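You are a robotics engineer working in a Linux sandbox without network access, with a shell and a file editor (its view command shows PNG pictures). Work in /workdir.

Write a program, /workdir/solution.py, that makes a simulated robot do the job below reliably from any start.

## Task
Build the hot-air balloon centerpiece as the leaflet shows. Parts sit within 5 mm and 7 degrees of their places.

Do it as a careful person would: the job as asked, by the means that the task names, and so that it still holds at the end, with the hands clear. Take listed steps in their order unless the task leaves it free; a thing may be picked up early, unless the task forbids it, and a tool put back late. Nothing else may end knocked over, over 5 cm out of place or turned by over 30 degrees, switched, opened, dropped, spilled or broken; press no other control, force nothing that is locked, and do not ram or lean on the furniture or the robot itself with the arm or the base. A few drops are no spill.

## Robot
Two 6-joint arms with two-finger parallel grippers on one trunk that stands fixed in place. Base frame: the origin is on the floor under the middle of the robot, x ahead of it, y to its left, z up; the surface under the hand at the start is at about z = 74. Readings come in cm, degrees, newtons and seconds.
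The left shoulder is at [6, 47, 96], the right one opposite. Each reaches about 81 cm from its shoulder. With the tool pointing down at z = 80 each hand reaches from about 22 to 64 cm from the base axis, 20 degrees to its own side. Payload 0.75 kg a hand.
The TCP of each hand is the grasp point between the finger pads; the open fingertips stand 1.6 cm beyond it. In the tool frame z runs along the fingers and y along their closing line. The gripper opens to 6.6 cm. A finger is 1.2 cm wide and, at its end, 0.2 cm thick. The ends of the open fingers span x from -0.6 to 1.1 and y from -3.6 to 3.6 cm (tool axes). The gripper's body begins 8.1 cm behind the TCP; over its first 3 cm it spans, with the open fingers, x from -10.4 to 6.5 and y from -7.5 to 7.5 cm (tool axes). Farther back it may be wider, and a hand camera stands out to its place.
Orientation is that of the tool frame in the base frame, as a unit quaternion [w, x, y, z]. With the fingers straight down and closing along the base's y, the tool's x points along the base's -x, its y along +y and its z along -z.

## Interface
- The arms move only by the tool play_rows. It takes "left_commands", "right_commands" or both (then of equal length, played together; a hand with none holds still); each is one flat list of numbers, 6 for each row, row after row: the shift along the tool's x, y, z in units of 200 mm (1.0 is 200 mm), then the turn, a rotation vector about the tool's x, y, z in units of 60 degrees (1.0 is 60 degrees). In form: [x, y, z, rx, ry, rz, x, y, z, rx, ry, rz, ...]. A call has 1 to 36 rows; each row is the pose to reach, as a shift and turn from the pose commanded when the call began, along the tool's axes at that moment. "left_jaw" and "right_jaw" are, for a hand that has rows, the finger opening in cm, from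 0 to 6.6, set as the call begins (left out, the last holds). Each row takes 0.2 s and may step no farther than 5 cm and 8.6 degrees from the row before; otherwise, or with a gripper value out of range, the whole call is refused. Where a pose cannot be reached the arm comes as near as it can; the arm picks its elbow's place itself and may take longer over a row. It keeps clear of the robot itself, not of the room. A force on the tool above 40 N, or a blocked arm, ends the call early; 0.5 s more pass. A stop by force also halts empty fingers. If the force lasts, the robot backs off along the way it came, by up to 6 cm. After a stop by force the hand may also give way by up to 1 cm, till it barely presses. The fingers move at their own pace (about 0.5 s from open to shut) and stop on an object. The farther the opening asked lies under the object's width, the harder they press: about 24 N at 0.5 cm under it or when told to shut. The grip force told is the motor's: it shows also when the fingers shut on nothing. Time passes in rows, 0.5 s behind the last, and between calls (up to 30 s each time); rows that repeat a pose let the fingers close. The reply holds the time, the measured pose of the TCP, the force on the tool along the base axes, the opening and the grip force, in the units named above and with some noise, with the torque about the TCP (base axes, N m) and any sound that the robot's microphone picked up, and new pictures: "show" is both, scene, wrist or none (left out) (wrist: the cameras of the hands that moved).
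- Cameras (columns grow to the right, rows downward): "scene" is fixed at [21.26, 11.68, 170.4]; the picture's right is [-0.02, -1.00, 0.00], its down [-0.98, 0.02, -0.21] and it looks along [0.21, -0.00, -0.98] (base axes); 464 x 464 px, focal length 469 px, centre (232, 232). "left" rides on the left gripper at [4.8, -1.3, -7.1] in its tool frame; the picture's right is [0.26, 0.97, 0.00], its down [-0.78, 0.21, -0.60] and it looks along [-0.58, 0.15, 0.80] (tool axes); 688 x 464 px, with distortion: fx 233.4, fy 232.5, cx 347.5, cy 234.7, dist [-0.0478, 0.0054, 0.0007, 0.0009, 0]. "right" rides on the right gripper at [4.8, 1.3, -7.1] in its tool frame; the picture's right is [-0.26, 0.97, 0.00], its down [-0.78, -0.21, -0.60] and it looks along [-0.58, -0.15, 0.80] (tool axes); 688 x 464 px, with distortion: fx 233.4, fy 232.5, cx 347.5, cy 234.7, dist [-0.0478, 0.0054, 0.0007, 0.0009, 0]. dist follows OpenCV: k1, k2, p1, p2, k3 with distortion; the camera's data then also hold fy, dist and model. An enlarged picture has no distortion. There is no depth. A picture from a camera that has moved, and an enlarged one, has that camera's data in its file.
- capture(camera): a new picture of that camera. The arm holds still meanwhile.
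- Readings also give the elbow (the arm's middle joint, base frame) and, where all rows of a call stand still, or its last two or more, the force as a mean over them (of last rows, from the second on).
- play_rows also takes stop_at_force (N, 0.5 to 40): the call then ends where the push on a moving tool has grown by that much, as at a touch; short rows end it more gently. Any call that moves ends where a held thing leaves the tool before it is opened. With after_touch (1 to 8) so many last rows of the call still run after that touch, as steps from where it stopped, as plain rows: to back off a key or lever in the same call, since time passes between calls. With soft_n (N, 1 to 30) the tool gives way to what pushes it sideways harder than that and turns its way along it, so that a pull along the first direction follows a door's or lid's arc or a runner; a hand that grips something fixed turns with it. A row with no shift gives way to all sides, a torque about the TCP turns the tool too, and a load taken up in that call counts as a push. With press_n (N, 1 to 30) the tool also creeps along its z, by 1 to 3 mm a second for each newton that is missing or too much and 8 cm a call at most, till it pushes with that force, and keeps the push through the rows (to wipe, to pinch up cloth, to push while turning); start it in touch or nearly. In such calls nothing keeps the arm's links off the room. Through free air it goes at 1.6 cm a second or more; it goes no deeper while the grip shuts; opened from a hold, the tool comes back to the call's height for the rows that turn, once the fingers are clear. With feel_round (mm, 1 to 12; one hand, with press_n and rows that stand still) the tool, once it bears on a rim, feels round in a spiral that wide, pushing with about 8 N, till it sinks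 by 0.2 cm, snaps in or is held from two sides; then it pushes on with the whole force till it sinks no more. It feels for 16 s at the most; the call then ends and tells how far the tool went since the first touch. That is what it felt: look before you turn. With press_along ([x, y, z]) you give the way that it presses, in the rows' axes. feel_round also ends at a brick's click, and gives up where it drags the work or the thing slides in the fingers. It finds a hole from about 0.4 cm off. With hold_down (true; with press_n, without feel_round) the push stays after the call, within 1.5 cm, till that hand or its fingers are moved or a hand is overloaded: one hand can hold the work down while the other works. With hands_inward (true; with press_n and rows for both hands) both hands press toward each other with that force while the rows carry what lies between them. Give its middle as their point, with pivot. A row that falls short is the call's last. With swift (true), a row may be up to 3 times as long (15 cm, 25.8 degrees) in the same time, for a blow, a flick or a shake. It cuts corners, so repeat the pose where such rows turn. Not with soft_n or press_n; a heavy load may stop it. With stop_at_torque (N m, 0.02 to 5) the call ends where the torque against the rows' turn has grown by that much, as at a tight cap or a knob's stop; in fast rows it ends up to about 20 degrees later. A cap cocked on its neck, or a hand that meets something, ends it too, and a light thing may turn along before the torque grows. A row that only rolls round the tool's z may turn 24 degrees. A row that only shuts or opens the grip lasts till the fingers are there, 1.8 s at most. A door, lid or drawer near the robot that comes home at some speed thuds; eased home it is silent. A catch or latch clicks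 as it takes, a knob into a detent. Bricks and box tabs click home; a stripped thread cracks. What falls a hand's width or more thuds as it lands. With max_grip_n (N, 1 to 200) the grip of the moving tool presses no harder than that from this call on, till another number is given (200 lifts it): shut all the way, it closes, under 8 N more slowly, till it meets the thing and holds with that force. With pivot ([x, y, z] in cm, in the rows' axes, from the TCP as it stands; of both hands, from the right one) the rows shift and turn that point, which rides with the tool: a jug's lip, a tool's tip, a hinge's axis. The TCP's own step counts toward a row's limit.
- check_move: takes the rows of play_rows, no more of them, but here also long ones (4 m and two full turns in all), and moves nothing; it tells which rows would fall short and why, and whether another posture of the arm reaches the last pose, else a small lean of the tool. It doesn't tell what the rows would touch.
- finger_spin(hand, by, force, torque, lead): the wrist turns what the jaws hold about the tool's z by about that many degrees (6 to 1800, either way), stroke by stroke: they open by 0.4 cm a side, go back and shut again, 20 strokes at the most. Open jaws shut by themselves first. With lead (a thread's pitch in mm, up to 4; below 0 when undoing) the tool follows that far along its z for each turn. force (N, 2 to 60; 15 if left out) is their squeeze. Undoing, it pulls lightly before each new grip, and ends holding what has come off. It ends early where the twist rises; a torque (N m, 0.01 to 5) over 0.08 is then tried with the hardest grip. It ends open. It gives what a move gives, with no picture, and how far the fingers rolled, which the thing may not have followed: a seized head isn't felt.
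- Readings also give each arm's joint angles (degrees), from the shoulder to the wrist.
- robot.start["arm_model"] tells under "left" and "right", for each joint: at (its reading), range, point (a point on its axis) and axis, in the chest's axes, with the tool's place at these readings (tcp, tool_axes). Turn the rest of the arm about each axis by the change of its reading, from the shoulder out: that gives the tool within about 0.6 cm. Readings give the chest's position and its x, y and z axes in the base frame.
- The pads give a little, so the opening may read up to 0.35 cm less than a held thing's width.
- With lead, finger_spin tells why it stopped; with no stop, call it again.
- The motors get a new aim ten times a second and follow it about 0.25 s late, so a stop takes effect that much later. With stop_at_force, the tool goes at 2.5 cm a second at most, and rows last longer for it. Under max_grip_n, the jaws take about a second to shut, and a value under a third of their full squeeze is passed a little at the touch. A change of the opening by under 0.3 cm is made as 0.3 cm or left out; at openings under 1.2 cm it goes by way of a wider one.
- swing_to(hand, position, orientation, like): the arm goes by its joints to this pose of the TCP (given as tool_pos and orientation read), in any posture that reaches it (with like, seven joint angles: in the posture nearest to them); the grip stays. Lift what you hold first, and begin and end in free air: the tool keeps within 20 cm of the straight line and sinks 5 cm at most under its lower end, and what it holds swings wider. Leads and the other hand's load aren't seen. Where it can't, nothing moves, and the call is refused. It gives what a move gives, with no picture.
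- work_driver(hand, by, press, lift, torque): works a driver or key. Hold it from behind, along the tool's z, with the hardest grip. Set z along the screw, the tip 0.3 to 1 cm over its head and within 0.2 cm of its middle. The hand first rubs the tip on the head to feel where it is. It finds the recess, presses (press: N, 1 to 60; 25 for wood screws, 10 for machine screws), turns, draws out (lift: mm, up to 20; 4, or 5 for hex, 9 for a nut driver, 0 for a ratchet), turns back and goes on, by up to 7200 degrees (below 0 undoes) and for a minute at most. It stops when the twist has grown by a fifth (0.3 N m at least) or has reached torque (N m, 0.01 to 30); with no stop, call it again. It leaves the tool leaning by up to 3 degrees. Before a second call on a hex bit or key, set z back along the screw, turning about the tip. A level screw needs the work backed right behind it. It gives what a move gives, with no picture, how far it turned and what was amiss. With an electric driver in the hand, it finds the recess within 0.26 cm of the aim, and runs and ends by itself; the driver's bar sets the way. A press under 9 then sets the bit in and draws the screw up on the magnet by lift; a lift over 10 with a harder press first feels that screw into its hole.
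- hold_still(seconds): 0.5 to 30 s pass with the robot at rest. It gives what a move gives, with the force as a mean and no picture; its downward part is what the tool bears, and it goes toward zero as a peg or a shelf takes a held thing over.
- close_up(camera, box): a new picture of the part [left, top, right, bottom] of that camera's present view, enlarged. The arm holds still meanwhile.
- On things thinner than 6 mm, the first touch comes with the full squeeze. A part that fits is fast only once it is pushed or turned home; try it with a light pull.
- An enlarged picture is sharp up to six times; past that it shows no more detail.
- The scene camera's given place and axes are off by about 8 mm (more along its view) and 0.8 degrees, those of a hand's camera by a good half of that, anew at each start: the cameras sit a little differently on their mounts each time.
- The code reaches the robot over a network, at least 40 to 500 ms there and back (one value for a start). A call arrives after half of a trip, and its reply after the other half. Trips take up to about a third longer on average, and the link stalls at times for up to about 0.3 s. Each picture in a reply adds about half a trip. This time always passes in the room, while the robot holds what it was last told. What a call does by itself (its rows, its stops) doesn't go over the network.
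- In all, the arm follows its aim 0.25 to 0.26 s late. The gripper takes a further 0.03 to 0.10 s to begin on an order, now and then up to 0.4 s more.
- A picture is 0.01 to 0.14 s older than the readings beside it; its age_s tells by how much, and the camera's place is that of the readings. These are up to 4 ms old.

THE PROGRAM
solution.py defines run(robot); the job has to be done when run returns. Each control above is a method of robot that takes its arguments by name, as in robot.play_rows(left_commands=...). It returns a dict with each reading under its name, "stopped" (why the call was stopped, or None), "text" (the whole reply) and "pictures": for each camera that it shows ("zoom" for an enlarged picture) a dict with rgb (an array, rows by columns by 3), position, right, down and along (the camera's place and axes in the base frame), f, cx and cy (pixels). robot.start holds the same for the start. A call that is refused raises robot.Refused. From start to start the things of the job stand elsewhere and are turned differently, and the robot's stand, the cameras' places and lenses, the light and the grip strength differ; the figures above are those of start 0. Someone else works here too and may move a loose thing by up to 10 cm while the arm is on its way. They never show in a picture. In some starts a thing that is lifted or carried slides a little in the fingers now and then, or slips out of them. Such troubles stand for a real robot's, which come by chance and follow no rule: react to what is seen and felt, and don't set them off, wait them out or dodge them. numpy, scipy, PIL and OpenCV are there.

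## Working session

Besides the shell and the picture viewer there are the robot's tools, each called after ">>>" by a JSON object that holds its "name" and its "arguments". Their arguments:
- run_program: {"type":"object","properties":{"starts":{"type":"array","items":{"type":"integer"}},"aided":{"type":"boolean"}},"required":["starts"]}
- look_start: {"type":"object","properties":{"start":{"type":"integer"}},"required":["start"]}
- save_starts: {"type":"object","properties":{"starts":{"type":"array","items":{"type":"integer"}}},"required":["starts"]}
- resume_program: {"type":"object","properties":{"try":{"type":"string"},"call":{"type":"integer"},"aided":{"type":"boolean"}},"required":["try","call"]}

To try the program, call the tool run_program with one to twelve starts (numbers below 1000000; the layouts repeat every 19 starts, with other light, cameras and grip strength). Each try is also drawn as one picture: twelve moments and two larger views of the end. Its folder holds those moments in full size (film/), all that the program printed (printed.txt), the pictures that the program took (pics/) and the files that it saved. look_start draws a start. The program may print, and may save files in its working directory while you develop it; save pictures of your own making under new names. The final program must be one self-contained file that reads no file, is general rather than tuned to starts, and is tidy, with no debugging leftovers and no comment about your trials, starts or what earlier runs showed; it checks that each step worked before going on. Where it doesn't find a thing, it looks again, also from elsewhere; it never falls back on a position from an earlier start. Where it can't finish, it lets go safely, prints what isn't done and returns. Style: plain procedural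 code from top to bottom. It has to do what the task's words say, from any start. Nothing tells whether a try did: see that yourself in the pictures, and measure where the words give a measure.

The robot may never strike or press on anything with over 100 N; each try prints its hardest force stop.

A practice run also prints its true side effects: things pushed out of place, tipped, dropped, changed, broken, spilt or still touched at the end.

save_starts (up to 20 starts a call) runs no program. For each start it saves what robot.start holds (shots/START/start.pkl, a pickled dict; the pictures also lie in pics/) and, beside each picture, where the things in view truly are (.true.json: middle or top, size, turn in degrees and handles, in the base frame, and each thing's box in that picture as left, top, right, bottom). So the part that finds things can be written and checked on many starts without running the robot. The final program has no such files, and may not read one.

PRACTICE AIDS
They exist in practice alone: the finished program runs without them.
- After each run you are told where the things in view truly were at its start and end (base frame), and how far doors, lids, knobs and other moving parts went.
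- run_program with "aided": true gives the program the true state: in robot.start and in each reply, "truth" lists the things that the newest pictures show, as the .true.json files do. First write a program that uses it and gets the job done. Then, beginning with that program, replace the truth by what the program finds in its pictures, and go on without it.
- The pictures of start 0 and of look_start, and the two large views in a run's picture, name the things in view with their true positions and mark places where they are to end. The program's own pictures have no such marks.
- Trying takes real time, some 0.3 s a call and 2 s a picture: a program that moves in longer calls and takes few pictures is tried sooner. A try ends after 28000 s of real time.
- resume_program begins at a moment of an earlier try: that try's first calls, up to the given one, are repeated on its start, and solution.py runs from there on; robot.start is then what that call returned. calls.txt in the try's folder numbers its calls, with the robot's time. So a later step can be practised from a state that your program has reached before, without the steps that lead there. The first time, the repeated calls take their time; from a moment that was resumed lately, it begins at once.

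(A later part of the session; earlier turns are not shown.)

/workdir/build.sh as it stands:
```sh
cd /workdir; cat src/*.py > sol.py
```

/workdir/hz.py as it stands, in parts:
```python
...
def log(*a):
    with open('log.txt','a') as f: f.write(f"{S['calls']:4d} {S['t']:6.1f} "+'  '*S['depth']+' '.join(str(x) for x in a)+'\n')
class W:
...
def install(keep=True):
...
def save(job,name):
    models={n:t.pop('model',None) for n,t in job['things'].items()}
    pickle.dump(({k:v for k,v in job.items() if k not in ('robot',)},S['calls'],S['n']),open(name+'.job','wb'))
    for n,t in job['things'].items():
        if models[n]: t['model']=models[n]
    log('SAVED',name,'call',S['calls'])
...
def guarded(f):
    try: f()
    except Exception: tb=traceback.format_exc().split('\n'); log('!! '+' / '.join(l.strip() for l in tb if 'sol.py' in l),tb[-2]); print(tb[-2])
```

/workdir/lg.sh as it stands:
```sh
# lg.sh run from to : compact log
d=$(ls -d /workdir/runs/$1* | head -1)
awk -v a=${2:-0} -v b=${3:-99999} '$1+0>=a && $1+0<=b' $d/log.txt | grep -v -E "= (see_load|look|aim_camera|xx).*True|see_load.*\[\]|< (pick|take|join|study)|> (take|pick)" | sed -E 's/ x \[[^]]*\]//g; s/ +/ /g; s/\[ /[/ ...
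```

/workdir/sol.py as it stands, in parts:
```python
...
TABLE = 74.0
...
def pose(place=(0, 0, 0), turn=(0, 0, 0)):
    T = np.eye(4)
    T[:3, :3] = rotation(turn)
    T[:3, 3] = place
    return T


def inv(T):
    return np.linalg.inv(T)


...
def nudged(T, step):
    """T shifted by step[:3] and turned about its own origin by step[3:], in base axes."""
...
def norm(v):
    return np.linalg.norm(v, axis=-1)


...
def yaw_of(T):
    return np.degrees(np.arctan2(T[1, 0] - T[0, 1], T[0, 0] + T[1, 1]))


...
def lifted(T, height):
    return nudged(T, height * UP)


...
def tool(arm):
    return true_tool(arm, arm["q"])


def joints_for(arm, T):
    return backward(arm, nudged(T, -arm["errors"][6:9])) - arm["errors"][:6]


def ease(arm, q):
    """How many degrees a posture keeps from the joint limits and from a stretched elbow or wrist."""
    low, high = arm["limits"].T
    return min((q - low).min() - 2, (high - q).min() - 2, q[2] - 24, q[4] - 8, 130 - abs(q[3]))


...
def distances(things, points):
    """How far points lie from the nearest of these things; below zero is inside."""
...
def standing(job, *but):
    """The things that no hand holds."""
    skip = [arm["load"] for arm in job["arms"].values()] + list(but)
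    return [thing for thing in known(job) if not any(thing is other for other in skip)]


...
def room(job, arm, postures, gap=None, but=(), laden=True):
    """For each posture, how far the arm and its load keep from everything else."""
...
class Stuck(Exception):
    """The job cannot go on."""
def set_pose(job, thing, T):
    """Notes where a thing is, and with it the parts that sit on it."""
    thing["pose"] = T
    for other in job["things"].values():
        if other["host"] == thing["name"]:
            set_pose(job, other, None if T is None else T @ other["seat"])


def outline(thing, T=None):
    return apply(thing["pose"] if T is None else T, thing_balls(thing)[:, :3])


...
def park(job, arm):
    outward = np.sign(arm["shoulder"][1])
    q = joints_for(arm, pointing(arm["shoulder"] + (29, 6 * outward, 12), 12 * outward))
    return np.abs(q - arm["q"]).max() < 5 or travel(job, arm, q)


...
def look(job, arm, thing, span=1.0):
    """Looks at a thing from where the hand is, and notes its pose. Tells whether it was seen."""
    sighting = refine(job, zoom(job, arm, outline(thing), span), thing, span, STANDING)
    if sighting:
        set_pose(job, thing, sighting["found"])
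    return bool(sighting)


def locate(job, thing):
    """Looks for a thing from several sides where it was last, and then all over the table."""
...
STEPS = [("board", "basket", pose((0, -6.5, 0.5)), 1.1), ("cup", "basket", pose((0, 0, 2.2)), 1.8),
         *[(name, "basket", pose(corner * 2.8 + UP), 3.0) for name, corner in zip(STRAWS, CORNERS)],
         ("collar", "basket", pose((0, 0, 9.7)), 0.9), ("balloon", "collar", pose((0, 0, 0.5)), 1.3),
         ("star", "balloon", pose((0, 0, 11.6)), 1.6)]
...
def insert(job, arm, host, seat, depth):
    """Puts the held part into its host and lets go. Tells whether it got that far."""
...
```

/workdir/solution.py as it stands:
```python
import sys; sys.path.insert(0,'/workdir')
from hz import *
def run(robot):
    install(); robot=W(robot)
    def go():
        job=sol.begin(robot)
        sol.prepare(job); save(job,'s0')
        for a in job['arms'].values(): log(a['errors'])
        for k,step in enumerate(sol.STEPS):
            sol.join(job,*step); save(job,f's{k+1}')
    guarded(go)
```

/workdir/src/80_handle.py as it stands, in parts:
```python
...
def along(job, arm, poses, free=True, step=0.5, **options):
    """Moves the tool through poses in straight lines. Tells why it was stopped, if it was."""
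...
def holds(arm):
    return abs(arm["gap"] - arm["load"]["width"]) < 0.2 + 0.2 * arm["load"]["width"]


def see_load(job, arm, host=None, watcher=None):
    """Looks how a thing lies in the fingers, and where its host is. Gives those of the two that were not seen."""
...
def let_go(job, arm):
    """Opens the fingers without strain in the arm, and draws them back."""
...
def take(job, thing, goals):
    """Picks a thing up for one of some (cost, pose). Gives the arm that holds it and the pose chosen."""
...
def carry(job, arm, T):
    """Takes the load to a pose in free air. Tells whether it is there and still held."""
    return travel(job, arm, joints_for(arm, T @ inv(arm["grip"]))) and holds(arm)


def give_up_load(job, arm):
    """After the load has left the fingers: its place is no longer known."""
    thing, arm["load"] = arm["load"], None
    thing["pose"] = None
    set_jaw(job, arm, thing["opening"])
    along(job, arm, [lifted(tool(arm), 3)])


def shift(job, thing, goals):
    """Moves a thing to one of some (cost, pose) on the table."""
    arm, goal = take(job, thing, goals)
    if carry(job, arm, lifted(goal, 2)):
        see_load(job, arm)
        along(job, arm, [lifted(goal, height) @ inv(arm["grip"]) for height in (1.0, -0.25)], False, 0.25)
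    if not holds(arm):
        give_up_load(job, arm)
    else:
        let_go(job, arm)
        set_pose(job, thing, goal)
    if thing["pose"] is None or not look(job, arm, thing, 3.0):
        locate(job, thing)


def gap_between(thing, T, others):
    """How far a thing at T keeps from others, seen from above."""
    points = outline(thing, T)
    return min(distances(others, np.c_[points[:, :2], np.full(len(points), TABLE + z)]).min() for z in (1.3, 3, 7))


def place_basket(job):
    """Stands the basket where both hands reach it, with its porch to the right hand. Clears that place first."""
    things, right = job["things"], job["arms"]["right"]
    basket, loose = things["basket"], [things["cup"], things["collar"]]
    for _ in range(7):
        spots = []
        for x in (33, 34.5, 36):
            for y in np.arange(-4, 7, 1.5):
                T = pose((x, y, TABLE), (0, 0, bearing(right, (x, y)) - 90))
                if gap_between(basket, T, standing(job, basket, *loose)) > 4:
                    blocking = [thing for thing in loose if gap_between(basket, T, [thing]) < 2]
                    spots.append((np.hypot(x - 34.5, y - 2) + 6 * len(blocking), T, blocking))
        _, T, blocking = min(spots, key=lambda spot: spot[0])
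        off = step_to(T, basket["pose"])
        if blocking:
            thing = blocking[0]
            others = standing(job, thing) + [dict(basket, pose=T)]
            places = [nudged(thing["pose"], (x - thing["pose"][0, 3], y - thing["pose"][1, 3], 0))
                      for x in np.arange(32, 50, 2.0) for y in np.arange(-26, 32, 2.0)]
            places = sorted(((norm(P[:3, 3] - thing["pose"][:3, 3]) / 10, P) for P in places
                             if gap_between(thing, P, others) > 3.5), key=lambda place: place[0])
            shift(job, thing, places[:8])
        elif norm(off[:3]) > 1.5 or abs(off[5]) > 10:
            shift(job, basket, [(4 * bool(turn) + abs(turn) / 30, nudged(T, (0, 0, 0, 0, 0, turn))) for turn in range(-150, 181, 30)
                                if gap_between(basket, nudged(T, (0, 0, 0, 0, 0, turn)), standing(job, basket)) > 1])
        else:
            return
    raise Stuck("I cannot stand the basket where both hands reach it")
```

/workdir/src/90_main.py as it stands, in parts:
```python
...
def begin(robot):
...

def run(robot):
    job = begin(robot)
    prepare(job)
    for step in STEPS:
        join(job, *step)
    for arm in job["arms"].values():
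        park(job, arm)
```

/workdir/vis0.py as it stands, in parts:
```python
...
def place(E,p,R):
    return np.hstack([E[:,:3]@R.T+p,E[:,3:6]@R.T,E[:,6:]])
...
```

```bash
cd /workdir; python3 - <<'E'
p='src/80_handle.py'; s=open(p).read()
s=s.replace('''def shift(job, thing, goals):
    """Moves a thing to one of some (cost, pose) on the table."""
    arm, goal = take(job, thing, goals)
    if carry(job, arm, lifted(goal, 2)):
        see_load(job, arm)
        along(job, arm, [lifted(goal, height) @ inv(arm["grip"]) for height in (1.0, -0.25)], False, 0.25)
    if not holds(arm):
        give_up_load(job, arm)
    else:
        let_go(job, arm)
        set_pose(job, thing, goal)
    if thing["pose"] is None or not look(job, arm, thing, 3.0):
        locate(job, thing)


def gap_between(thing, T, others):
    """How far a thing at T keeps from others, seen from above."""
    points = outline(thing, T)
    return min(distances(others, np.c_[points[:, :2], np.full(len(points), TABLE + z)]).min() for z in (1.3, 3, 7))
''','''def gap_between(thing, T, others):
    """How far a thing at T keeps from others, seen from above."""
    points = outline(thing, T)
    return min(distances(others, np.c_[points[:, :2], np.full(len(points), TABLE + z)]).min() for z in (1.3, 3, 7))


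def free_places(thing, others):
    """The (cost, pose) in which a thing can stand on the table away from others, nearest first."""
    places = [pose((x, y, TABLE), (0, 0, yaw_of(thing["pose"]))) for x in np.arange(32, 50, 2.0) for y in np.arange(-26, 32, 2.0)]
    return sorted(((norm(T[:2, 3] - thing["pose"][:2, 3]) / 10, T) for T in places if gap_between(thing, T, others) > 3.5),
                  key=lambda place: place[0])


def set_down(job, arm, goal=None):
    """Stands the load on the table and lets go: at a goal, or else on the nearest free place in reach."""
    thing = arm["load"]
    thing["pose"] = tool(arm) @ arm["grip"]
    places = [nudged(T, (0, 0, 0, 0, 0, turn)) for _, T in free_places(thing, standing(job)) for turn in (0, 45, -45)]
    for T in places if goal is None else [goal] + places:
        postures = [joints_for(arm, lifted(T, height) @ inv(arm["grip"])) for height in (0, 2)]
        fits = T is goal or min(ease(arm, q) for q in postures) > 1 and room(job, arm, postures, laden=False).min() > 0
        if not holds(arm) or fits and carry(job, arm, lifted(T, 2)):
            break
    if not holds(arm):
        return give_up_load(job, arm)
    see_load(job, arm)
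    along(job, arm, [lifted(T, height) @ inv(arm["grip"]) for height in (1.0, -0.25)], False, 0.25)
    let_go(job, arm)
    return set_pose(job, thing, T)


def shift(job, thing, goals):
    """Moves a thing to one of some (cost, pose) on the table."""
    arm, goal = take(job, thing, goals)
    set_down(job, arm, goal)
    if thing["pose"] is None or not look(job, arm, thing, 3.0):
        locate(job, thing)
''')
s=s.replace('''            thing = blocking[0]
            others = standing(job, thing) + [dict(basket, pose=T)]
            places = [nudged(thing["pose"], (x - thing["pose"][0, 3], y - thing["pose"][1, 3], 0))
                      for x in np.arange(32, 50, 2.0) for y in np.arange(-26, 32, 2.0)]
            places = sorted(((norm(P[:3, 3] - thing["pose"][:3, 3]) / 10, P) for P in places
                             if gap_between(thing, P, others) > 3.5), key=lambda place: place[0])
            shift(job, thing, places[:8])
''','''            shift(job, blocking[0], free_places(blocking[0], standing(job, blocking[0]) + [dict(basket, pose=T)])[:8])
''')
open(p,'w').write(s)
p='src/90_main.py'; s=open(p).read()
s=s[:s.index('def run(robot):')]+'''def run(robot):
    job = begin(robot)
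    try:
        prepare(job)
        for step in STEPS:
            join(job, *step)
    except (Stuck, robot.Refused) as trouble:
        print("I have to stop:", trouble)
    for arm in job["arms"].values():
        if arm["load"]:
            set_down(job, arm)
        park(job, arm)
    undone = [name for name, host, _, _ in STEPS if job["things"][name]["host"] != host]
    print("Not in place: " + ", ".join(undone) if undone else "The centerpiece is built.")
'''
open(p,'w').write(s)
E
sh build.sh
cat > tmp/full.py <<'E'
import sys; sys.path.insert(0,'/workdir')
from hz import *
def run(robot):
    install(); robot=W(robot)
    j=sol.join; pr=sol.prepare; k=[0]
    def prepare(job): pr(job); save(job,'s0'); [log(a['errors']) for a in job['arms'].values()]
    def join(job,*a): j(job,*a); k[0]+=1; save(job,f's{k[0]}')
    sol.prepare=prepare; sol.join=join
    st=sol.Stuck.__init__
    def init(s,*a): log('!! STUCK',*a); st(s,*a)
    sol.Stuck.__init__=init
    guarded(lambda: sol.run(robot))
E
cp tmp/full.py solution.py
```

```text
(no output)
```

>>> {"name": "run_program", "arguments": {"starts": [1,2,3,4,5,6,7,8,9,10,11,12], "aided": true}}

```text
start 1: the program ran to its end; ended at 1110 s after 447 calls; force stops 0; side effects: none; picture: runs/025_start1/film.png
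truly, at the start (base frame, cm): wooden balloon basket middle [51.8, -1.3, 76.0], turned 145.0 degrees; yellow mint cup middle [37.8, -8.0, 75.7], turned -119.0 degrees; wide blue straw middle [38.9, 26.6, 79.4], turned -90.0 degrees; wide blue straw middle [44.1, 26.6, 79.4], turned -90.0 degrees; wide blue straw middle [38.9, 21.4, 79.4], turned -90.0 degrees; wide blue straw middle [44.1, 21.4, 79.4], turned -90.0 degrees; white balloon collar middle [30.7, 12.3, 74.9], turned 131.0 degrees; striped paper balloon middle [48.0, -17.5, 81.3], turned -90.0 degrees; gold star topper middle [52.5, 19.8, 77.4], turned -90.0 degrees; small chalkboard middle [52.5, 13.2, 77.9], turned -90.0 degrees; leaflet middle [71.0, -0.3, 87.3], turned -91.0 degrees
truly, at the end (base frame, cm): wooden balloon basket middle [33.6, -0.7, 76.0], turned -32.0 degrees; wide blue straw middle [33.7, 4.7, 79.8], turned -128.0 degrees; wide blue straw middle [38.5, 1.8, 79.8], turned -126.0 degrees; wide blue straw middle [30.8, 0.0, 79.8], turned -99.0 degrees; wide blue straw middle [35.5, -3.0, 79.8], turned -105.0 degrees; white balloon collar middle [34.6, 0.9, 84.6], turned 58.0 degrees; striped paper balloon middle [34.6, 0.9, 90.9], turned -91.0 degrees; gold star topper middle [34.6, 0.9, 98.7], turned -31.0 degrees; small chalkboard middle [31.2, -4.6, 77.7], turned -32.0 degrees; white cart upright middle [48.0, -50.0, 81.7], turned -90.0 degrees; pink cart wheel middle [29.5, -49.3, 79.1], turned -90.0 degrees; white cart upright middle [48.0, -59.0, 81.7], turned -90.0 degrees; pink cart wheel middle [29.5, -59.7, 79.1], turned -90.0 degrees; white scalloped rail middle [35.5, -54.5, 76.5], turned -90.0 degrees; white scalloped rail middle [41.5, -54.5, 76.5], turned -90.0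 degrees; cart handle middle [27.5, -78.0, 76.1], turned 0.0 degrees
The centerpiece is built.

start 2: the program ran to its end; ended at 939 s after 369 calls; force stops 0; side effects: none; picture: runs/025_start2/film.png
truly, at the start (base frame, cm): wooden balloon basket middle [32.9, 8.5, 76.0], turned 166.0 degrees; yellow mint cup middle [51.7, 30.6, 75.7], turned 6.0 degrees; wide blue straw middle [38.9, 26.6, 79.4], turned -90.0 degrees; wide blue straw middle [44.1, 26.6, 79.4], turned -90.0 degrees; wide blue straw middle [38.9, 21.4, 79.4], turned -90.0 degrees; wide blue straw middle [44.1, 21.4, 79.4], turned -90.0 degrees; white balloon collar middle [47.7, 0.2, 74.9], turned 138.0 degrees; striped paper balloon middle [48.0, -17.5, 81.3], turned -90.0 degrees; gold star topper middle [52.5, 19.8, 77.4], turned -90.0 degrees; small chalkboard middle [52.5, 13.2, 77.9], turned -90.0 degrees; leaflet middle [74.0, 11.3, 87.3], turned -93.0 degrees
truly, at the end (base frame, cm): wooden balloon basket middle [33.5, 0.6, 76.0], turned -30.0 degrees; yellow mint cup middle [34.5, 2.2, 77.9], turned 12.0 degrees; wide blue straw middle [33.4, 6.0, 79.8], turned -99.0 degrees; wide blue straw middle [38.2, 3.2, 79.8], turned -123.0 degrees; wide blue straw middle [30.6, 1.2, 79.8], turned -116.0 degrees; wide blue straw middle [35.4, -1.7, 79.8], turned -98.0 degrees; white balloon collar middle [34.4, 2.2, 84.6], turned 149.0 degrees; striped paper balloon middle [34.5, 2.2, 90.9], turned -91.0 degrees; gold star topper middle [34.5, 2.2, 98.7], turned -30.0 degrees; small chalkboard middle [31.1, -3.4, 77.7], turned -30.0 degrees; pink cart wheel middle [29.5, -49.3, 79.1], turned -90.0 degrees; white cart upright middle [48.0, -50.0, 81.7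], turned -90.0 degrees; pink cart wheel middle [29.5, -59.7, 79.1], turned -90.0 degrees; white cart upright middle [48.0, -59.0, 81.7], turned -90.0 degrees; white scalloped rail middle [35.5, -54.5, 76.5], turned -90.0 degrees; white scalloped rail middle [41.5, -54.5, 76.5], turned -90.0 degrees
The centerpiece is built.

start 3: the program ran to its end; ended at 803 s after 276 calls; force stops 0; side effects: none; picture: runs/025_start3/film.png
truly, at the start (base frame, cm): wooden balloon basket middle [40.9, 12.9, 76.0], turned 53.0 degrees; yellow mint cup middle [35.3, 32.7, 75.7], turned 68.0 degrees; wide blue straw middle [43.9, 31.6, 79.4], turned -90.0 degrees; wide blue straw middle [49.1, 31.6, 79.4], turned -90.0 degrees; wide blue straw middle [43.9, 26.4, 79.4], turned -90.0 degrees; wide blue straw middle [49.1, 26.4, 79.4], turned -90.0 degrees; white balloon collar middle [40.0, -7.9, 74.9], turned -129.0 degrees; striped paper balloon middle [53.0, -12.5, 81.3], turned -90.0 degrees; gold star topper middle [57.5, 24.8, 77.4], turned -90.0 degrees; small chalkboard middle [57.5, 18.2, 77.9], turned -90.0 degrees; leaflet middle [75.7, 10.6, 87.3], turned -74.0 degrees
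truly, at the end (base frame, cm): wooden balloon basket middle [33.7, -0.1, 76.0], turned -28.0 degrees; yellow mint cup middle [34.6, 1.6, 77.9], turned 20.0 degrees; wide blue straw middle [43.9, 31.6, 79.4], turned -90.0 degrees; wide blue straw middle [46.9, 21.2, 78.8], turned -103.0 degrees; wide blue straw middle [30.7, 0.4, 79.8], turned -141.0 degrees; wide blue straw middle [35.7, -2.2, 79.8], turned -142.0 degrees; white balloon collar middle [40.0, -7.9, 74.9], turned -129.0 degrees; striped paper balloon middle [53.0, -12.5, 81.3], turned -90.0 degrees; gold star topper middle [57.5, 24.8, 77.4], turned -90.0 degrees; small chalkboard middle [31.5, -4.2, 77.7], turned -28.0 degrees; pink cart wheel middle [34.5, -54.7, 79.1], turned -90.0 degrees; pink cart wheel middle [34.5, -44.3, 79.1], turned -90.0 degrees; white scalloped rail middle [40.5, -49.5, 76.5], turned -90.0 degrees; white cart upright middle [53.0, -54.0, 81.7], turned -90.0 degrees; white cart upright middle [53.0, -45.0, 81.7], turned -90.0 degrees; white scalloped rail middle [46.5, -49.5, 76.5], turned -90.0 degrees
I have to stop: I cannot find the straw
Not in place: straw 3, straw 4, collar, balloon, star

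start 4: the program ran to its end; ended at 712 s after 245 calls; force stops 0; side effects: none; picture: runs/025_start4/film.png
truly, at the start (base frame, cm): wooden balloon basket middle [35.7, 8.7, 76.0], turned 97.0 degrees; yellow mint cup middle [47.8, 0.3, 75.7], turned -152.0 degrees; wide blue straw middle [38.9, 26.6, 79.4], turned -90.0 degrees; wide blue straw middle [44.1, 26.6, 79.4], turned -90.0 degrees; wide blue straw middle [38.9, 21.4, 79.4], turned -90.0 degrees; wide blue straw middle [44.1, 21.4, 79.4], turned -90.0 degrees; white balloon collar middle [34.0, -27.5, 74.9], turned 76.0 degrees; striped paper balloon middle [48.0, -17.5, 81.3], turned -90.0 degrees; gold star topper middle [52.5, 19.8, 77.4], turned -90.0 degrees; small chalkboard middle [52.5, 13.2, 77.9], turned -90.0 degrees; leaflet middle [72.9, 3.0, 87.3], turned -93.0 degrees
truly, at the end (base frame, cm): wooden balloon basket middle [33.8, 1.0, 76.0], turned -29.0 degrees; yellow mint cup middle [34.6, 2.7, 77.9], turned -172.0 degrees; wide blue straw middle [38.9, 26.6, 79.4], turned -90.0 degrees; wide blue straw middle [44.1, 26.6, 79.4], turned -90.0 degrees; wide blue straw middle [38.9, 21.4, 79.4], turned -90.0 degrees; wide blue straw middle [40.0, -4.4, 76.5], turned -119.0 degrees; white balloon collar middle [34.0, -27.5, 74.9], turned 76.0 degrees; striped paper balloon middle [48.0, -17.5, 81.3], turned -90.0 degrees; gold star topper middle [52.5, 19.8, 77.4], turned -90.0 degrees; small chalkboard middle [31.5, -3.1, 77.7], turned -30.0 degrees; pink cart wheel middle [29.5, -49.3, 79.1], turned -90.0 degrees; white cart upright middle [48.0, -50.0, 81.7], turned -90.0 degrees; white cart upright middle [48.0, -59.0, 81.7], turned -90.0 degrees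; pink cart wheel middle [29.5, -59.7, 79.1], turned -90.0 degrees; white scalloped rail middle [35.5, -54.5, 76.5], turned -90.0 degrees; white scalloped rail middle [41.5, -54.5, 76.5], turned -90.0 degrees
I have to stop: I cannot find the straw
Not in place: straw 1, straw 2, straw 3, straw 4, collar, balloon, star

start 5: the program ran to its end; ended at 1012 s after 384 calls; force stops 0; side effects: none; picture: runs/025_start5/film.png
truly, at the start (base frame, cm): wooden balloon basket middle [35.8, 3.2, 76.0], turned -99.0 degrees; yellow mint cup middle [58.8, 18.6, 75.7], turned 1.0 degrees; wide blue straw middle [38.9, 26.6, 79.4], turned -90.0 degrees; wide blue straw middle [44.1, 26.6, 79.4], turned -90.0 degrees; wide blue straw middle [38.9, 21.4, 79.4], turned -90.0 degrees; wide blue straw middle [44.1, 21.4, 79.4], turned -90.0 degrees; white balloon collar middle [35.2, -24.0, 74.9], turned -129.0 degrees; striped paper balloon middle [48.0, -17.5, 81.3], turned -90.0 degrees; gold star topper middle [52.5, 19.8, 77.4], turned -90.0 degrees; small chalkboard middle [52.5, 13.2, 77.9], turned -90.0 degrees
truly, at the end (base frame, cm): wooden balloon basket middle [33.2, -0.5, 76.0], turned -32.0 degrees; yellow mint cup middle [34.2, 1.0, 77.9], turned -32.0 degrees; wide blue straw middle [33.3, 4.9, 79.8], turned -124.0 degrees; wide blue straw middle [38.0, 1.9, 79.8], turned -128.0 degrees; wide blue straw middle [30.3, 0.1, 79.8], turned -100.0 degrees; wide blue straw middle [35.1, -2.8, 79.8], turned -98.0 degrees; white balloon collar middle [34.2, 1.0, 84.6], turned -122.0 degrees; striped paper balloon middle [34.2, 1.1, 90.9], turned -92.0 degrees; gold star topper middle [34.2, 1.1, 98.7], turned -32.0 degrees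; small chalkboard middle [30.8, -4.5, 77.7], turned -33.0 degrees; pink cart wheel middle [29.5, -49.3, 79.1], turned -90.0 degrees; white cart upright middle [48.0, -50.0, 81.7], turned -90.0 degrees; pink cart wheel middle [29.5, -59.7, 79.1], turned -90.0 degrees; white cart upright middle [48.0, -59.0, 81.7], turned -90.0 degrees; white scalloped rail middle [35.5, -54.5, 76.5], turned -90.0 degrees; white scalloped rail middle [41.5, -54.5, 76.5], turned -90.0 degrees
The centerpiece is built.

start 6: the program ran to its end; ended at 1223 s after 464 calls; force stops 0; side effects: none; picture: runs/025_start6/film.png
truly, at the start (base frame, cm): wooden balloon basket middle [39.3, 10.9, 76.0], turned 96.0 degrees; yellow mint cup middle [45.0, 22.2, 75.7], turned -169.0 degrees; wide blue straw middle [38.9, 36.6, 79.4], turned -90.0 degrees; wide blue straw middle [44.1, 36.6, 79.4], turned -90.0 degrees; wide blue straw middle [38.9, 31.4, 79.4], turned -90.0 degrees; wide blue straw middle [44.1, 31.4, 79.4], turned -90.0 degrees; white balloon collar middle [32.1, -6.6, 74.9], turned 143.0 degrees; striped paper balloon middle [48.0, -7.5, 81.3], turned -90.0 degrees; gold star topper middle [52.5, 29.8, 77.4], turned -90.0 degrees; small chalkboard middle [52.5, 23.2, 77.9], turned -90.0 degrees; leaflet middle [69.2, 15.5, 87.3], turned -104.0 degrees; pink cart wheel middle [29.5, -39.3, 79.1], turned -90.0 degrees
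truly, at the end (base frame, cm): wooden balloon basket middle [34.4, 1.5, 76.0], turned -29.0 degrees; yellow mint cup middle [35.2, 3.2, 77.9], turned 163.0 degrees; wide blue straw middle [34.1, 6.9, 79.8], turned -91.0 degrees; wide blue straw middle [39.0, 4.2, 79.8], turned -122.0 degrees; wide blue straw middle [31.4, 1.9, 79.8], turned -143.0 degrees; wide blue straw middle [36.3, -0.7, 79.8], turned -141.0 degrees; white balloon collar middle [35.2, 3.0, 84.6], turned 62.0 degrees; striped paper balloon middle [35.2, 3.1, 90.9], turned -89.0 degrees; gold star topper middle [35.2, 3.1, 98.7], turned -28.0 degrees; small chalkboard middle [32.1, -2.6, 77.7], turned -29.0 degrees; pink cart wheel middle [29.5, -49.7, 79.1], turned -90.0 degrees; white cart upright middle [48.0, -49.0, 81.7], turned -90.0 degrees; white scalloped rail middle [35.5, -44.5, 76.5], turned -90.0 degrees; pink cart wheel middle [29.5, -39.3, 79.1], turned -90.0 degrees; white cart upright middle [48.0, -40.0, 81.7], turned -90.0 degrees; white scalloped rail middle [41.5, -44.5, 76.5], turned -90.0 degrees
The centerpiece is built.

start 7: the program ran to its end; ended at 1109 s after 451 calls; force stops 0; side effects: none; picture: runs/025_start7/film.png
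truly, at the start (base frame, cm): wooden balloon basket middle [47.2, 22.8, 76.0], turned 180.0 degrees; yellow mint cup middle [49.8, 5.6, 75.7], turned 157.0 degrees; wide blue straw middle [43.9, 36.6, 79.4], turned -90.0 degrees; wide blue straw middle [49.1, 36.6, 79.4], turned -90.0 degrees; wide blue straw middle [43.9, 31.4, 79.4], turned -90.0 degrees; wide blue straw middle [49.1, 31.4, 79.4], turned -90.0 degrees; white balloon collar middle [38.6, -6.3, 74.9], turned 114.0 degrees; striped paper balloon middle [53.0, -7.5, 81.3], turned -90.0 degrees; gold star topper middle [57.5, 29.8, 77.4], turned -90.0 degrees; small chalkboard middle [57.5, 23.2, 77.9], turned -90.0 degrees; pink cart wheel middle [34.5, -39.3, 79.1], turned -90.0 degrees
truly, at the end (base frame, cm): wooden balloon basket middle [33.4, 6.0, 76.0], turned -26.0 degrees; yellow mint cup middle [34.2, 7.6, 77.9], turned 158.0 degrees; wide blue straw middle [32.9, 11.4, 79.8], turned -90.0 degrees; wide blue straw middle [37.9, 8.9, 79.8], turned 146.0 degrees; wide blue straw middle [30.4, 6.3, 79.8], turned -138.0 degrees; white balloon collar middle [34.2, 7.6, 84.6], turned 154.0 degrees; striped paper balloon middle [34.2, 7.6, 90.9], turned -86.0 degrees; gold star topper middle [34.3, 7.6, 98.7], turned -25.0 degrees; small chalkboard middle [31.3, 1.8, 77.7], turned -26.0 degrees; pink cart wheel middle [34.5, -49.7, 79.1], turned -90.0 degrees; pink cart wheel middle [34.5, -39.3, 79.1], turned -90.0 degrees; white cart upright middle [53.0, -49.0, 81.7], turned -90.0 degrees; white scalloped rail middle [40.5, -44.5, 76.5], turned -90.0 degrees; white scalloped rail middle [46.5, -44.5, 76.5], turned -90.0 degrees; cart handle middle [32.5, -68.0, 76.1], turned 0.0 degrees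; white cart upright middle [53.0, -40.0, 81.7], turned -90.0 degrees
The centerpiece is built.

start 8: the program ran to its end; ended at 1311 s after 448 calls; force stops 0; side effects: none; picture: runs/025_start8/film.png
truly, at the start (base frame, cm): wooden balloon basket middle [46.5, 12.2, 76.0], turned 22.0 degrees; yellow mint cup middle [41.4, -1.4, 75.7], turned -83.0 degrees; wide blue straw middle [43.9, 31.6, 79.4], turned -90.0 degrees; wide blue straw middle [49.1, 31.6, 79.4], turned -90.0 degrees; wide blue straw middle [43.9, 26.4, 79.4], turned -90.0 degrees; wide blue straw middle [49.1, 26.4, 79.4], turned -90.0 degrees; white balloon collar middle [38.0, -12.7, 74.9], turned -45.0 degrees; striped paper balloon middle [53.0, -12.5, 81.3], turned -90.0 degrees; gold star topper middle [57.5, 24.8, 77.4], turned -90.0 degrees; small chalkboard middle [57.5, 18.2, 77.9], turned -90.0 degrees
truly, at the end (base frame, cm): wooden balloon basket middle [33.7, 0.6, 76.0], turned -30.0 degrees; yellow mint cup middle [34.6, 2.2, 77.9], turned -106.0 degrees; wide blue straw middle [33.6, 6.0, 79.8], turned -125.0 degrees; wide blue straw middle [38.5, 3.2, 79.8], turned -124.0 degrees; wide blue straw middle [30.8, 1.2, 79.8], turned -143.0 degrees; wide blue straw middle [35.7, -1.6, 79.8], turned -124.0 degrees; white balloon collar middle [34.6, 2.2, 84.6], turned -30.0 degrees; striped paper balloon middle [34.6, 2.2, 90.9], turned -90.0 degrees; gold star topper middle [34.6, 2.2, 98.7], turned -30.0 degrees; small chalkboard middle [31.4, -3.4, 77.7], turned -30.0 degrees; pink cart wheel middle [34.5, -54.7, 79.1], turned -90.0 degrees; pink cart wheel middle [34.5, -44.3, 79.1], turned -90.0 degrees; white scalloped rail middle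 [40.5, -49.5, 76.5], turned -90.0 degrees; white cart upright middle [53.0, -54.0, 81.7], turned -90.0 degrees; white cart upright middle [53.0, -45.0, 81.7], turned -90.0 degrees; white scalloped rail middle [46.5, -49.5, 76.5], turned -90.0 degrees
The centerpiece is built.

start 9: the program ran to its end; ended at 1394 s after 600 calls; force stops 0; side effects: none; picture: runs/025_start9/film.png
truly, at the start (base frame, cm): wooden balloon basket middle [37.5, 4.6, 76.0], turned -97.0 degrees; yellow mint cup middle [48.7, -6.9, 75.7], turned 138.0 degrees; wide blue straw middle [38.9, 26.6, 79.4], turned -90.0 degrees; wide blue straw middle [44.1, 26.6, 79.4], turned -90.0 degrees; wide blue straw middle [38.9, 21.4, 79.4], turned -90.0 degrees; wide blue straw middle [44.1, 21.4, 79.4], turned -90.0 degrees; white balloon collar middle [34.0, -19.9, 74.9], turned -80.0 degrees; striped paper balloon middle [48.0, -17.5, 81.3], turned -90.0 degrees; gold star topper middle [52.5, 19.8, 77.4], turned -90.0 degrees; small chalkboard middle [52.5, 13.2, 77.9], turned -90.0 degrees; leaflet middle [73.5, 12.0, 87.3], turned -93.0 degrees
truly, at the end (base frame, cm): wooden balloon basket middle [28.6, 2.3, 76.0], turned -22.0 degrees; yellow mint cup middle [29.2, 4.0, 77.9], turned -114.0 degrees; wide blue straw middle [27.7, 7.7, 79.8], turned -156.0 degrees; wide blue straw middle [32.9, 5.6, 79.8], turned -134.0 degrees; wide blue straw middle [25.6, 2.5, 79.8], turned -107.0 degrees; wide blue straw middle [30.9, 0.4, 79.8], turned -110.0 degrees; white balloon collar middle [29.3, 4.1, 84.6], turned -112.0 degrees; striped paper balloon middle [29.4, 4.1, 90.9], turned -81.0 degrees; gold star topper middle [29.4, 4.1, 98.7], turned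 -21.0 degrees; small chalkboard middle [26.9, -2.0, 77.7], turned -22.0 degrees; pink cart wheel middle [29.5, -49.3, 79.1], turned -90.0 degrees; pink cart wheel middle [29.5, -59.7, 79.1], turned -90.0 degrees; white cart upright middle [48.0, -50.0, 81.7], turned -90.0 degrees; white cart upright middle [48.0, -59.0, 81.7], turned -90.0 degrees; white scalloped rail middle [35.5, -54.5, 76.5], turned -90.0 degrees; white scalloped rail middle [41.5, -54.5, 76.5], turned -90.0 degrees
The centerpiece is built.

start 10: the program ran to its end; ended at 829 s after 262 calls; force stops 0; side effects: none; picture: runs/025_start10/film.png
truly, at the start (base frame, cm): wooden balloon basket middle [46.8, 1.4, 76.0], turned -107.0 degrees; yellow mint cup middle [31.5, 16.5, 75.7], turned -106.0 degrees; wide blue straw middle [38.9, 26.6, 79.4], turned -90.0 degrees; wide blue straw middle [44.1, 26.6, 79.4], turned -90.0 degrees; wide blue straw middle [38.9, 21.4, 79.4], turned -90.0 degrees; wide blue straw middle [44.1, 21.4, 79.4], turned -90.0 degrees; white balloon collar middle [33.4, -19.7, 74.9], turned 65.0 degrees; striped paper balloon middle [48.0, -17.5, 81.3], turned -90.0 degrees; gold star topper middle [52.5, 19.8, 77.4], turned -90.0 degrees; small chalkboard middle [52.5, 13.2, 77.9], turned -90.0 degrees; leaflet middle [70.7, 9.4, 87.3], turned -107.0 degrees; pink cart wheel middle [29.5, -49.3, 79.1], turned -90.0 degrees
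truly, at the end (base frame, cm): wooden balloon basket middle [26.3, 4.5, 76.0], turned -29.0 degrees; yellow mint cup middle [31.5, 16.5, 75.7], turned -106.0 degrees; wide blue straw middle [38.9, 26.6, 79.4], turned -90.0 degrees; wide blue straw middle [44.1, 26.6, 79.4], turned -90.0 degrees; wide blue straw middle [38.9, 21.4, 79.4], turned -90.0 degrees; wide blue straw middle [44.1, 21.4, 79.4], turned -90.0 degrees; white balloon collar middle [33.4, -19.7, 74.9], turned 65.0 degrees; striped paper balloon middle [48.0, -17.5, 81.3], turned -90.0 degrees; gold star topper middle [52.5, 19.8, 77.4], turned -90.0 degrees; small chalkboard middle [31.8, 11.8, 75.9], turned 169.0 degrees; pink cart wheel middle [29.5, -49.3, 79.1], turned -90.0 degrees; pink cart wheel middle [29.5, -59.7, 79.1], turned -90.0 degrees; white cart upright middle [48.0, -50.0, 81.7], turned -90.0 degrees; white cart upright middle [48.0, -59.0, 81.7], turned -90.0 degrees; white scalloped rail middle [35.5, -54.5, 76.5], turned -90.0 degrees; white scalloped rail middle [41.5, -54.5, 76.5], turned -90.0 degrees
I have to stop: I cannot find the board
Not in place: board, cup, straw 1, straw 2, straw 3, straw 4, collar, balloon, star

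start 11: the program ran to its end; ended at 220 s after 51 calls; force stops 0; side effects: none; picture: runs/025_start11/film.png
truly, at the start (base frame, cm): wooden balloon basket middle [49.0, -1.0, 76.0], turned 132.0 degrees; yellow mint cup middle [37.2, -9.0, 75.7], turned -101.0 degrees; wide blue straw middle [38.9, 26.6, 79.4], turned -90.0 degrees; wide blue straw middle [44.1, 26.6, 79.4], turned -90.0 degrees; wide blue straw middle [38.9, 21.4, 79.4], turned -90.0 degrees; wide blue straw middle [44.1, 21.4, 79.4], turned -90.0 degrees; white balloon collar middle [32.1, -18.8, 74.9], turned -134.0 degrees; striped paper balloon middle [48.0, -17.5, 81.3], turned -90.0 degrees; gold star topper middle [52.5, 19.8, 77.4], turned -90.0 degrees; small chalkboard middle [52.5, 13.2, 77.9], turned -90.0 degrees; leaflet middle [69.1, 1.5, 87.3], turned -85.0 degrees; white cart upright middle [48.0, -50.0, 81.7], turned -90.0 degrees; pink cart wheel middle [29.5, -49.3, 79.1], turned -90.0 degrees
truly, at the end (base frame, cm): wooden balloon basket middle [49.0, -1.0, 76.0], turned 132.0 degrees; yellow mint cup middle [37.2, -9.0, 75.7], turned -101.0 degrees; wide blue straw middle [38.9, 26.6, 79.4], turned -90.0 degrees; wide blue straw middle [44.1, 26.6, 79.4], turned -90.0 degrees; wide blue straw middle [38.9, 21.4, 79.4], turned -90.0 degrees; wide blue straw middle [44.1, 21.4, 79.4], turned -90.0 degrees; white balloon collar middle [32.1, -18.8, 74.9], turned -134.0 degrees; striped paper balloon middle [48.0, -17.5, 81.3], turned -90.0 degrees; gold star topper middle [52.5, 19.8, 77.4], turned -90.0 degrees; small chalkboard middle [52.5, 13.2, 77.9], turned -90.0 degrees; pink cart wheel middle [29.5, -49.3, 79.1], turned -90.0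 degrees; white cart upright middle [48.0, -50.0, 81.7], turned -90.0 degrees; white cart upright middle [48.0, -59.0, 81.7], turned -90.0 degrees; pink cart wheel middle [29.5, -59.7, 79.1], turned -90.0 degrees; white scalloped rail middle [35.5, -54.5, 76.5], turned -90.0 degrees; white scalloped rail middle [41.5, -54.5, 76.5], turned -90.0 degrees
I have to stop: I cannot find the straw stand
Not in place: board, cup, straw 1, straw 2, straw 3, straw 4, collar, balloon, star

start 12: the program ran to its end; ended at 110 s after 40 calls; force stops 0; side effects: none; picture: runs/025_start12/film.png
truly, at the start (base frame, cm): wooden balloon basket middle [47.6, 2.8, 76.0], turned 70.0 degrees; yellow mint cup middle [33.5, 0.3, 75.7], turned 133.0 degrees; wide blue straw middle [38.9, 26.6, 79.4], turned -90.0 degrees; wide blue straw middle [44.1, 26.6, 79.4], turned -90.0 degrees; wide blue straw middle [38.9, 21.4, 79.4], turned -90.0 degrees; wide blue straw middle [44.1, 21.4, 79.4], turned -90.0 degrees; white balloon collar middle [31.7, -17.7, 74.9], turned 168.0 degrees; striped paper balloon middle [48.0, -17.5, 81.3], turned -90.0 degrees; gold star topper middle [52.5, 19.8, 77.4], turned -90.0 degrees; small chalkboard middle [52.5, 13.2, 77.9], turned -90.0 degrees; leaflet middle [70.5, 9.4, 87.3], turned -76.0 degrees
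truly, at the end (base frame, cm): wooden balloon basket middle [47.6, 2.8, 76.0], turned 70.0 degrees; yellow mint cup middle [33.5, 0.3, 75.7], turned 133.0 degrees; wide blue straw middle [38.9, 26.6, 79.4], turned -90.0 degrees; wide blue straw middle [44.1, 26.6, 79.4], turned -90.0 degrees; wide blue straw middle [38.9, 21.4, 79.4], turned -90.0 degrees; wide blue straw middle [44.1, 21.4, 79.4], turned -90.0 degrees; white balloon collar middle [31.7, -17.7, 74.9], turned 168.0 degrees; striped paper balloon middle [48.0, -17.5, 81.3], turned -90.0 degrees; gold star topper middle [52.5, 19.8, 77.4], turned -90.0 degrees; small chalkboard middle [52.5, 13.2, 77.9], turned -90.0 degrees; pink cart wheel middle [29.5, -49.3, 79.1], turned -90.0 degrees; white cart upright middle [48.0, -50.0, 81.7], turned -90.0 degrees; pink cart wheel middle [29.5, -59.7, 79.1], turned -90.0 degrees; white cart upright middle [48.0, -59.0, 81.7], turned -90.0 degrees; white scalloped rail middle [35.5, -54.5, 76.5], turned -90.0 degrees; white scalloped rail middle [41.5, -54.5, 76.5], turned -90.0 degrees
I have to stop: no hand can take the basket to its place
Not in place: board, cup, straw 1, straw 2, straw 3, straw 4, collar, balloon, star
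```

```bash
cd /workdir; grep -h "!!" runs/025_start*/log.txt | cut -c1-200 | head -40; for s in 3; do sh lg.sh 025_start$s 225 270 170; done
```

```text
 262  828.7         !! STUCK I cannot find the board
  51  220.4     !! STUCK I cannot find the straw stand
  40  110.3       !! STUCK no hand can take the basket to its place
 233  636.1     !! STOPPED stopped in row 11 (left hand): the held thing left the tool; the commanded pose is now the measured one
 276  802.5         !! STUCK I cannot find the straw
 245  711.7         !! STUCK I cannot find the straw
225 = travel left [20.11 27.67 86.31 -1.46 67.29 0.04] -> True at [49.91 30.97 87.71] F [-4.3, 1.3, 0.3] gap 2.58 
226 fit [66] straw 3 0.88 0.74 err [0.41 -0.2 -0.07] tilt 0.1/0
228 = settle left <[49.79 31.31 86.23] y-155 t180> True at [49.82 31.33 86.31] F [1.1, -0.1, -0.9] gap 2.58 
229 = settle left <[49.79 31.3 83.63] y-155 t180> True at [49.87 31.23 83.62] F [0.1, -1.1, 0.0] gap 2.58 
230 fit [67] straw 3 0.81 0.74 err [0.39 -0.18 -0.07] tilt 0.1/0
231 = set_jaw left 0 20 -> None at [49.89 31.27 83.64] F [0.7, -1.2, -0.5] gap 0.87 
232 along <[49.89 31.27 87.44] y1 t179> miss [0.03 -0.08 0.04 -0.21 -0.05 -0.01] at [49.92 31.19 87.48] F [0.2, 0.2, -1.2] gap 0.87 
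232 > insert left basket <[2.8 2.8 1.] y160 t0> 3.00
233 !! STOPPED stopped in row 11 (left hand): the held thing left the tool; the commanded pose is now the measured one
233 = travel left [55.55 27.16 86.1 -5.39 49.72 10.06] -> False at [45.19 16.94 88.22] F [1.5, -1.3, 0.4] gap 0.0 
233 < insert -> False 
234 = set_jaw left 2.60 -> None at [45.18 16.94 88.21] F [0.7, -0.9, 0.1] gap 2.61 
235 > locate straw 3
235 > find [straw 3]
236 = travel left [-11.16 -11.99 99.2 -1.46 94.07 1.11] -> True at [34.78 53.03 107.92] F [-0.9, 0.2, -0.3] gap 2.61 
237 fit [68] straw 3 0.44 0.92 err [1.92 4.46 -0.6] tilt 0.0/0
238 fit [69] straw 3 0.37 0.92 err [1.93 4.47 -0.6] tilt 0.0/0
240 fit [71] straw 3 0.42 0.92 err [1.92 4.46 -0.6] tilt 0.0/0
241 fit [72] straw 3 0.36 0.92 err [1.93 4.47 -0.6] tilt 0.0/0
242 = travel left [21.27 -11.34 105.75 3.89 71.74 -19.59] -> True at [37.72 32.9 104.64] F [1.3, -1.2, -0.6] gap 2.61 
243 fit [73] straw 3 0.00 0.00 err [1.05 -9.96 -1.] tilt 0.0/0
243 fit [73] straw 3 0.76 0.21 err [5.81 -5.41 0.] tilt 0.0/0
243 fit [73] straw 3 0.00 0.00 err [1.55 -14.46 -1.] tilt 0.0/0
244 = travel left [46.09 8.07 83.18 -3.26 74.13 6.65] -> True at [37.83 14.81 104.87] F [-0.1, 0.4, -0.8] gap 2.61 
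245 fit [74] straw 3 0.02 0.56 err [-0.6 -5.44 -1.] tilt 0.0/0
245 fit [74] straw 3 0.48 1.00 err [3.09 0.4 0.] tilt 0.0/0
246 fit [75] straw 3 0.28 1.00 err [3.03 0.38 0.01] tilt 0.0/0
247 = travel left [-11.16 -11.99 99.2 -1.46 94.07 1.11] -> True at [35. 52.94 108.33] F [0.5, 0.3, 0.3] gap 2.61 
248 = travel right [43.34 2.7 91.5 -0.42 81.94 29.94] -> True at [34.31 -20.45 103.57] F [-2.2, -2.1, -2.7] gap 6.6 
249 fit [76] straw 3 0.00 0.00 err [0.47 3.15 -1.] tilt 0.0/0
250 = travel right [35.55 27.59 62. 4. 89.55 -58.17] -> True at [45.12 -16.51 100.03] F [-4.9, -2.5, -1.9] gap 6.6 
251 fit [77] straw 3 0.73 0.28 err [0.21 0.88 -0.] tilt 0.0/0
252 = travel right [-12.59 -11.14 98.42 2.38 93.03 -4.31] -> True at [34.93 -53.27 107.73] F [-1.0, 0.5, -1.9] gap 6.6 
253 = travel left [-2.8 -3.1 103.54 24.83 76.5 -83.39] -> True at [42.08 40.64 102.57] F [0.1, 0.4, -0.7] gap 2.61 
254 fit [78] straw 3 0.15 1.00 err [2.93 -9.78 0.] tilt 0.0/0
254 fit [78] straw 3 0.28 1.00 err [2.09 -6.54 0.] tilt 0.0/0
254 fit [78] straw 3 0.41 1.00 err [1.36 -3.93 0.] tilt 0.0/0
255 fit [79] straw 3 0.30 1.00 err [1.37 -3.93 -0.] tilt 0.0/0
256 = travel left [36.5 29.26 54.17 -7.99 102.57 -54.25] -> True at [45.85 20.56 103.11] F [-4.9, 4.2, -2.1] gap 2.61 
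258 = travel left [-11.16 -11.99 99.2 -1.46 94.07 1.11] -> True at [35.01 53.26 108.09] F [0.7, 0.3, 1.1] gap 2.61 
259 = travel right [1.63 23.77 75.23 26.71 87.66 -109.71] -> True at [50.48 -36.47 97.83] F [-0.6, 0.1, -0.2] gap 6.6 
260 fit [81] straw 3 0.80 0.38 err [-1.93 15.23 -1.] tilt 0.0/0
261 fit [82] straw 3 0.19 1.00 err [-1.9 15.23 -1.] tilt 0.0/0
261 fit [81] straw 3 1.00 0.20 err [-5.88 12.04 -1.] tilt 0.0/0
261 fit [81] straw 3 0.69 0.16 err [0.5 8.54 -1.] tilt 0.0/0
262 = travel right [35.55 27.59 62. 4. 89.55 -58.17] -> True at [45.78 -16.83 100.35] F [4.3, 3.4, 1.8] gap 6.6 
263 fit [83] straw 3 0.77 0.28 err [0.22 0.73 0.] tilt 0.0/0
264 = travel right [-12.59 -11.14 98.42 2.38 93.03 -4.31] -> True at [34.82 -53.14 108.] F [-1.4, -0.9, -0.1] gap 6.6 
265 = travel left [24.99 7.59 79.77 2.3 90.63 44.93] -> True at [42.41 28.72 106.31] F [-1.1, 0.8, -2.0] gap 2.61 
266 fit [84] straw 3 0.51 1.00 err [1.17 -0.75 0.] tilt 0.0/0
267 fit [85] straw 3 0.44 1.00 err [1.07 -0.68 0.] tilt 0.0/0
268 = travel left [44. 33.05 40.77 1.08 103.12 64.49] -> True at [42.37 10.68 106.51] F [-4.0, 2.6, -2.6] gap 2.61 
269 fit [86] straw 3 0.00 0.00 err [1.76 4.95 -0.6] tilt 0.0/0
269 fit [86] straw 3 0.74 0.49 err [1.76 1.89 -0.] tilt 0.0/0
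270 fit [87] straw 3 0.54 0.49 err [1.75 1.86 -0.] tilt 0.0/0
```

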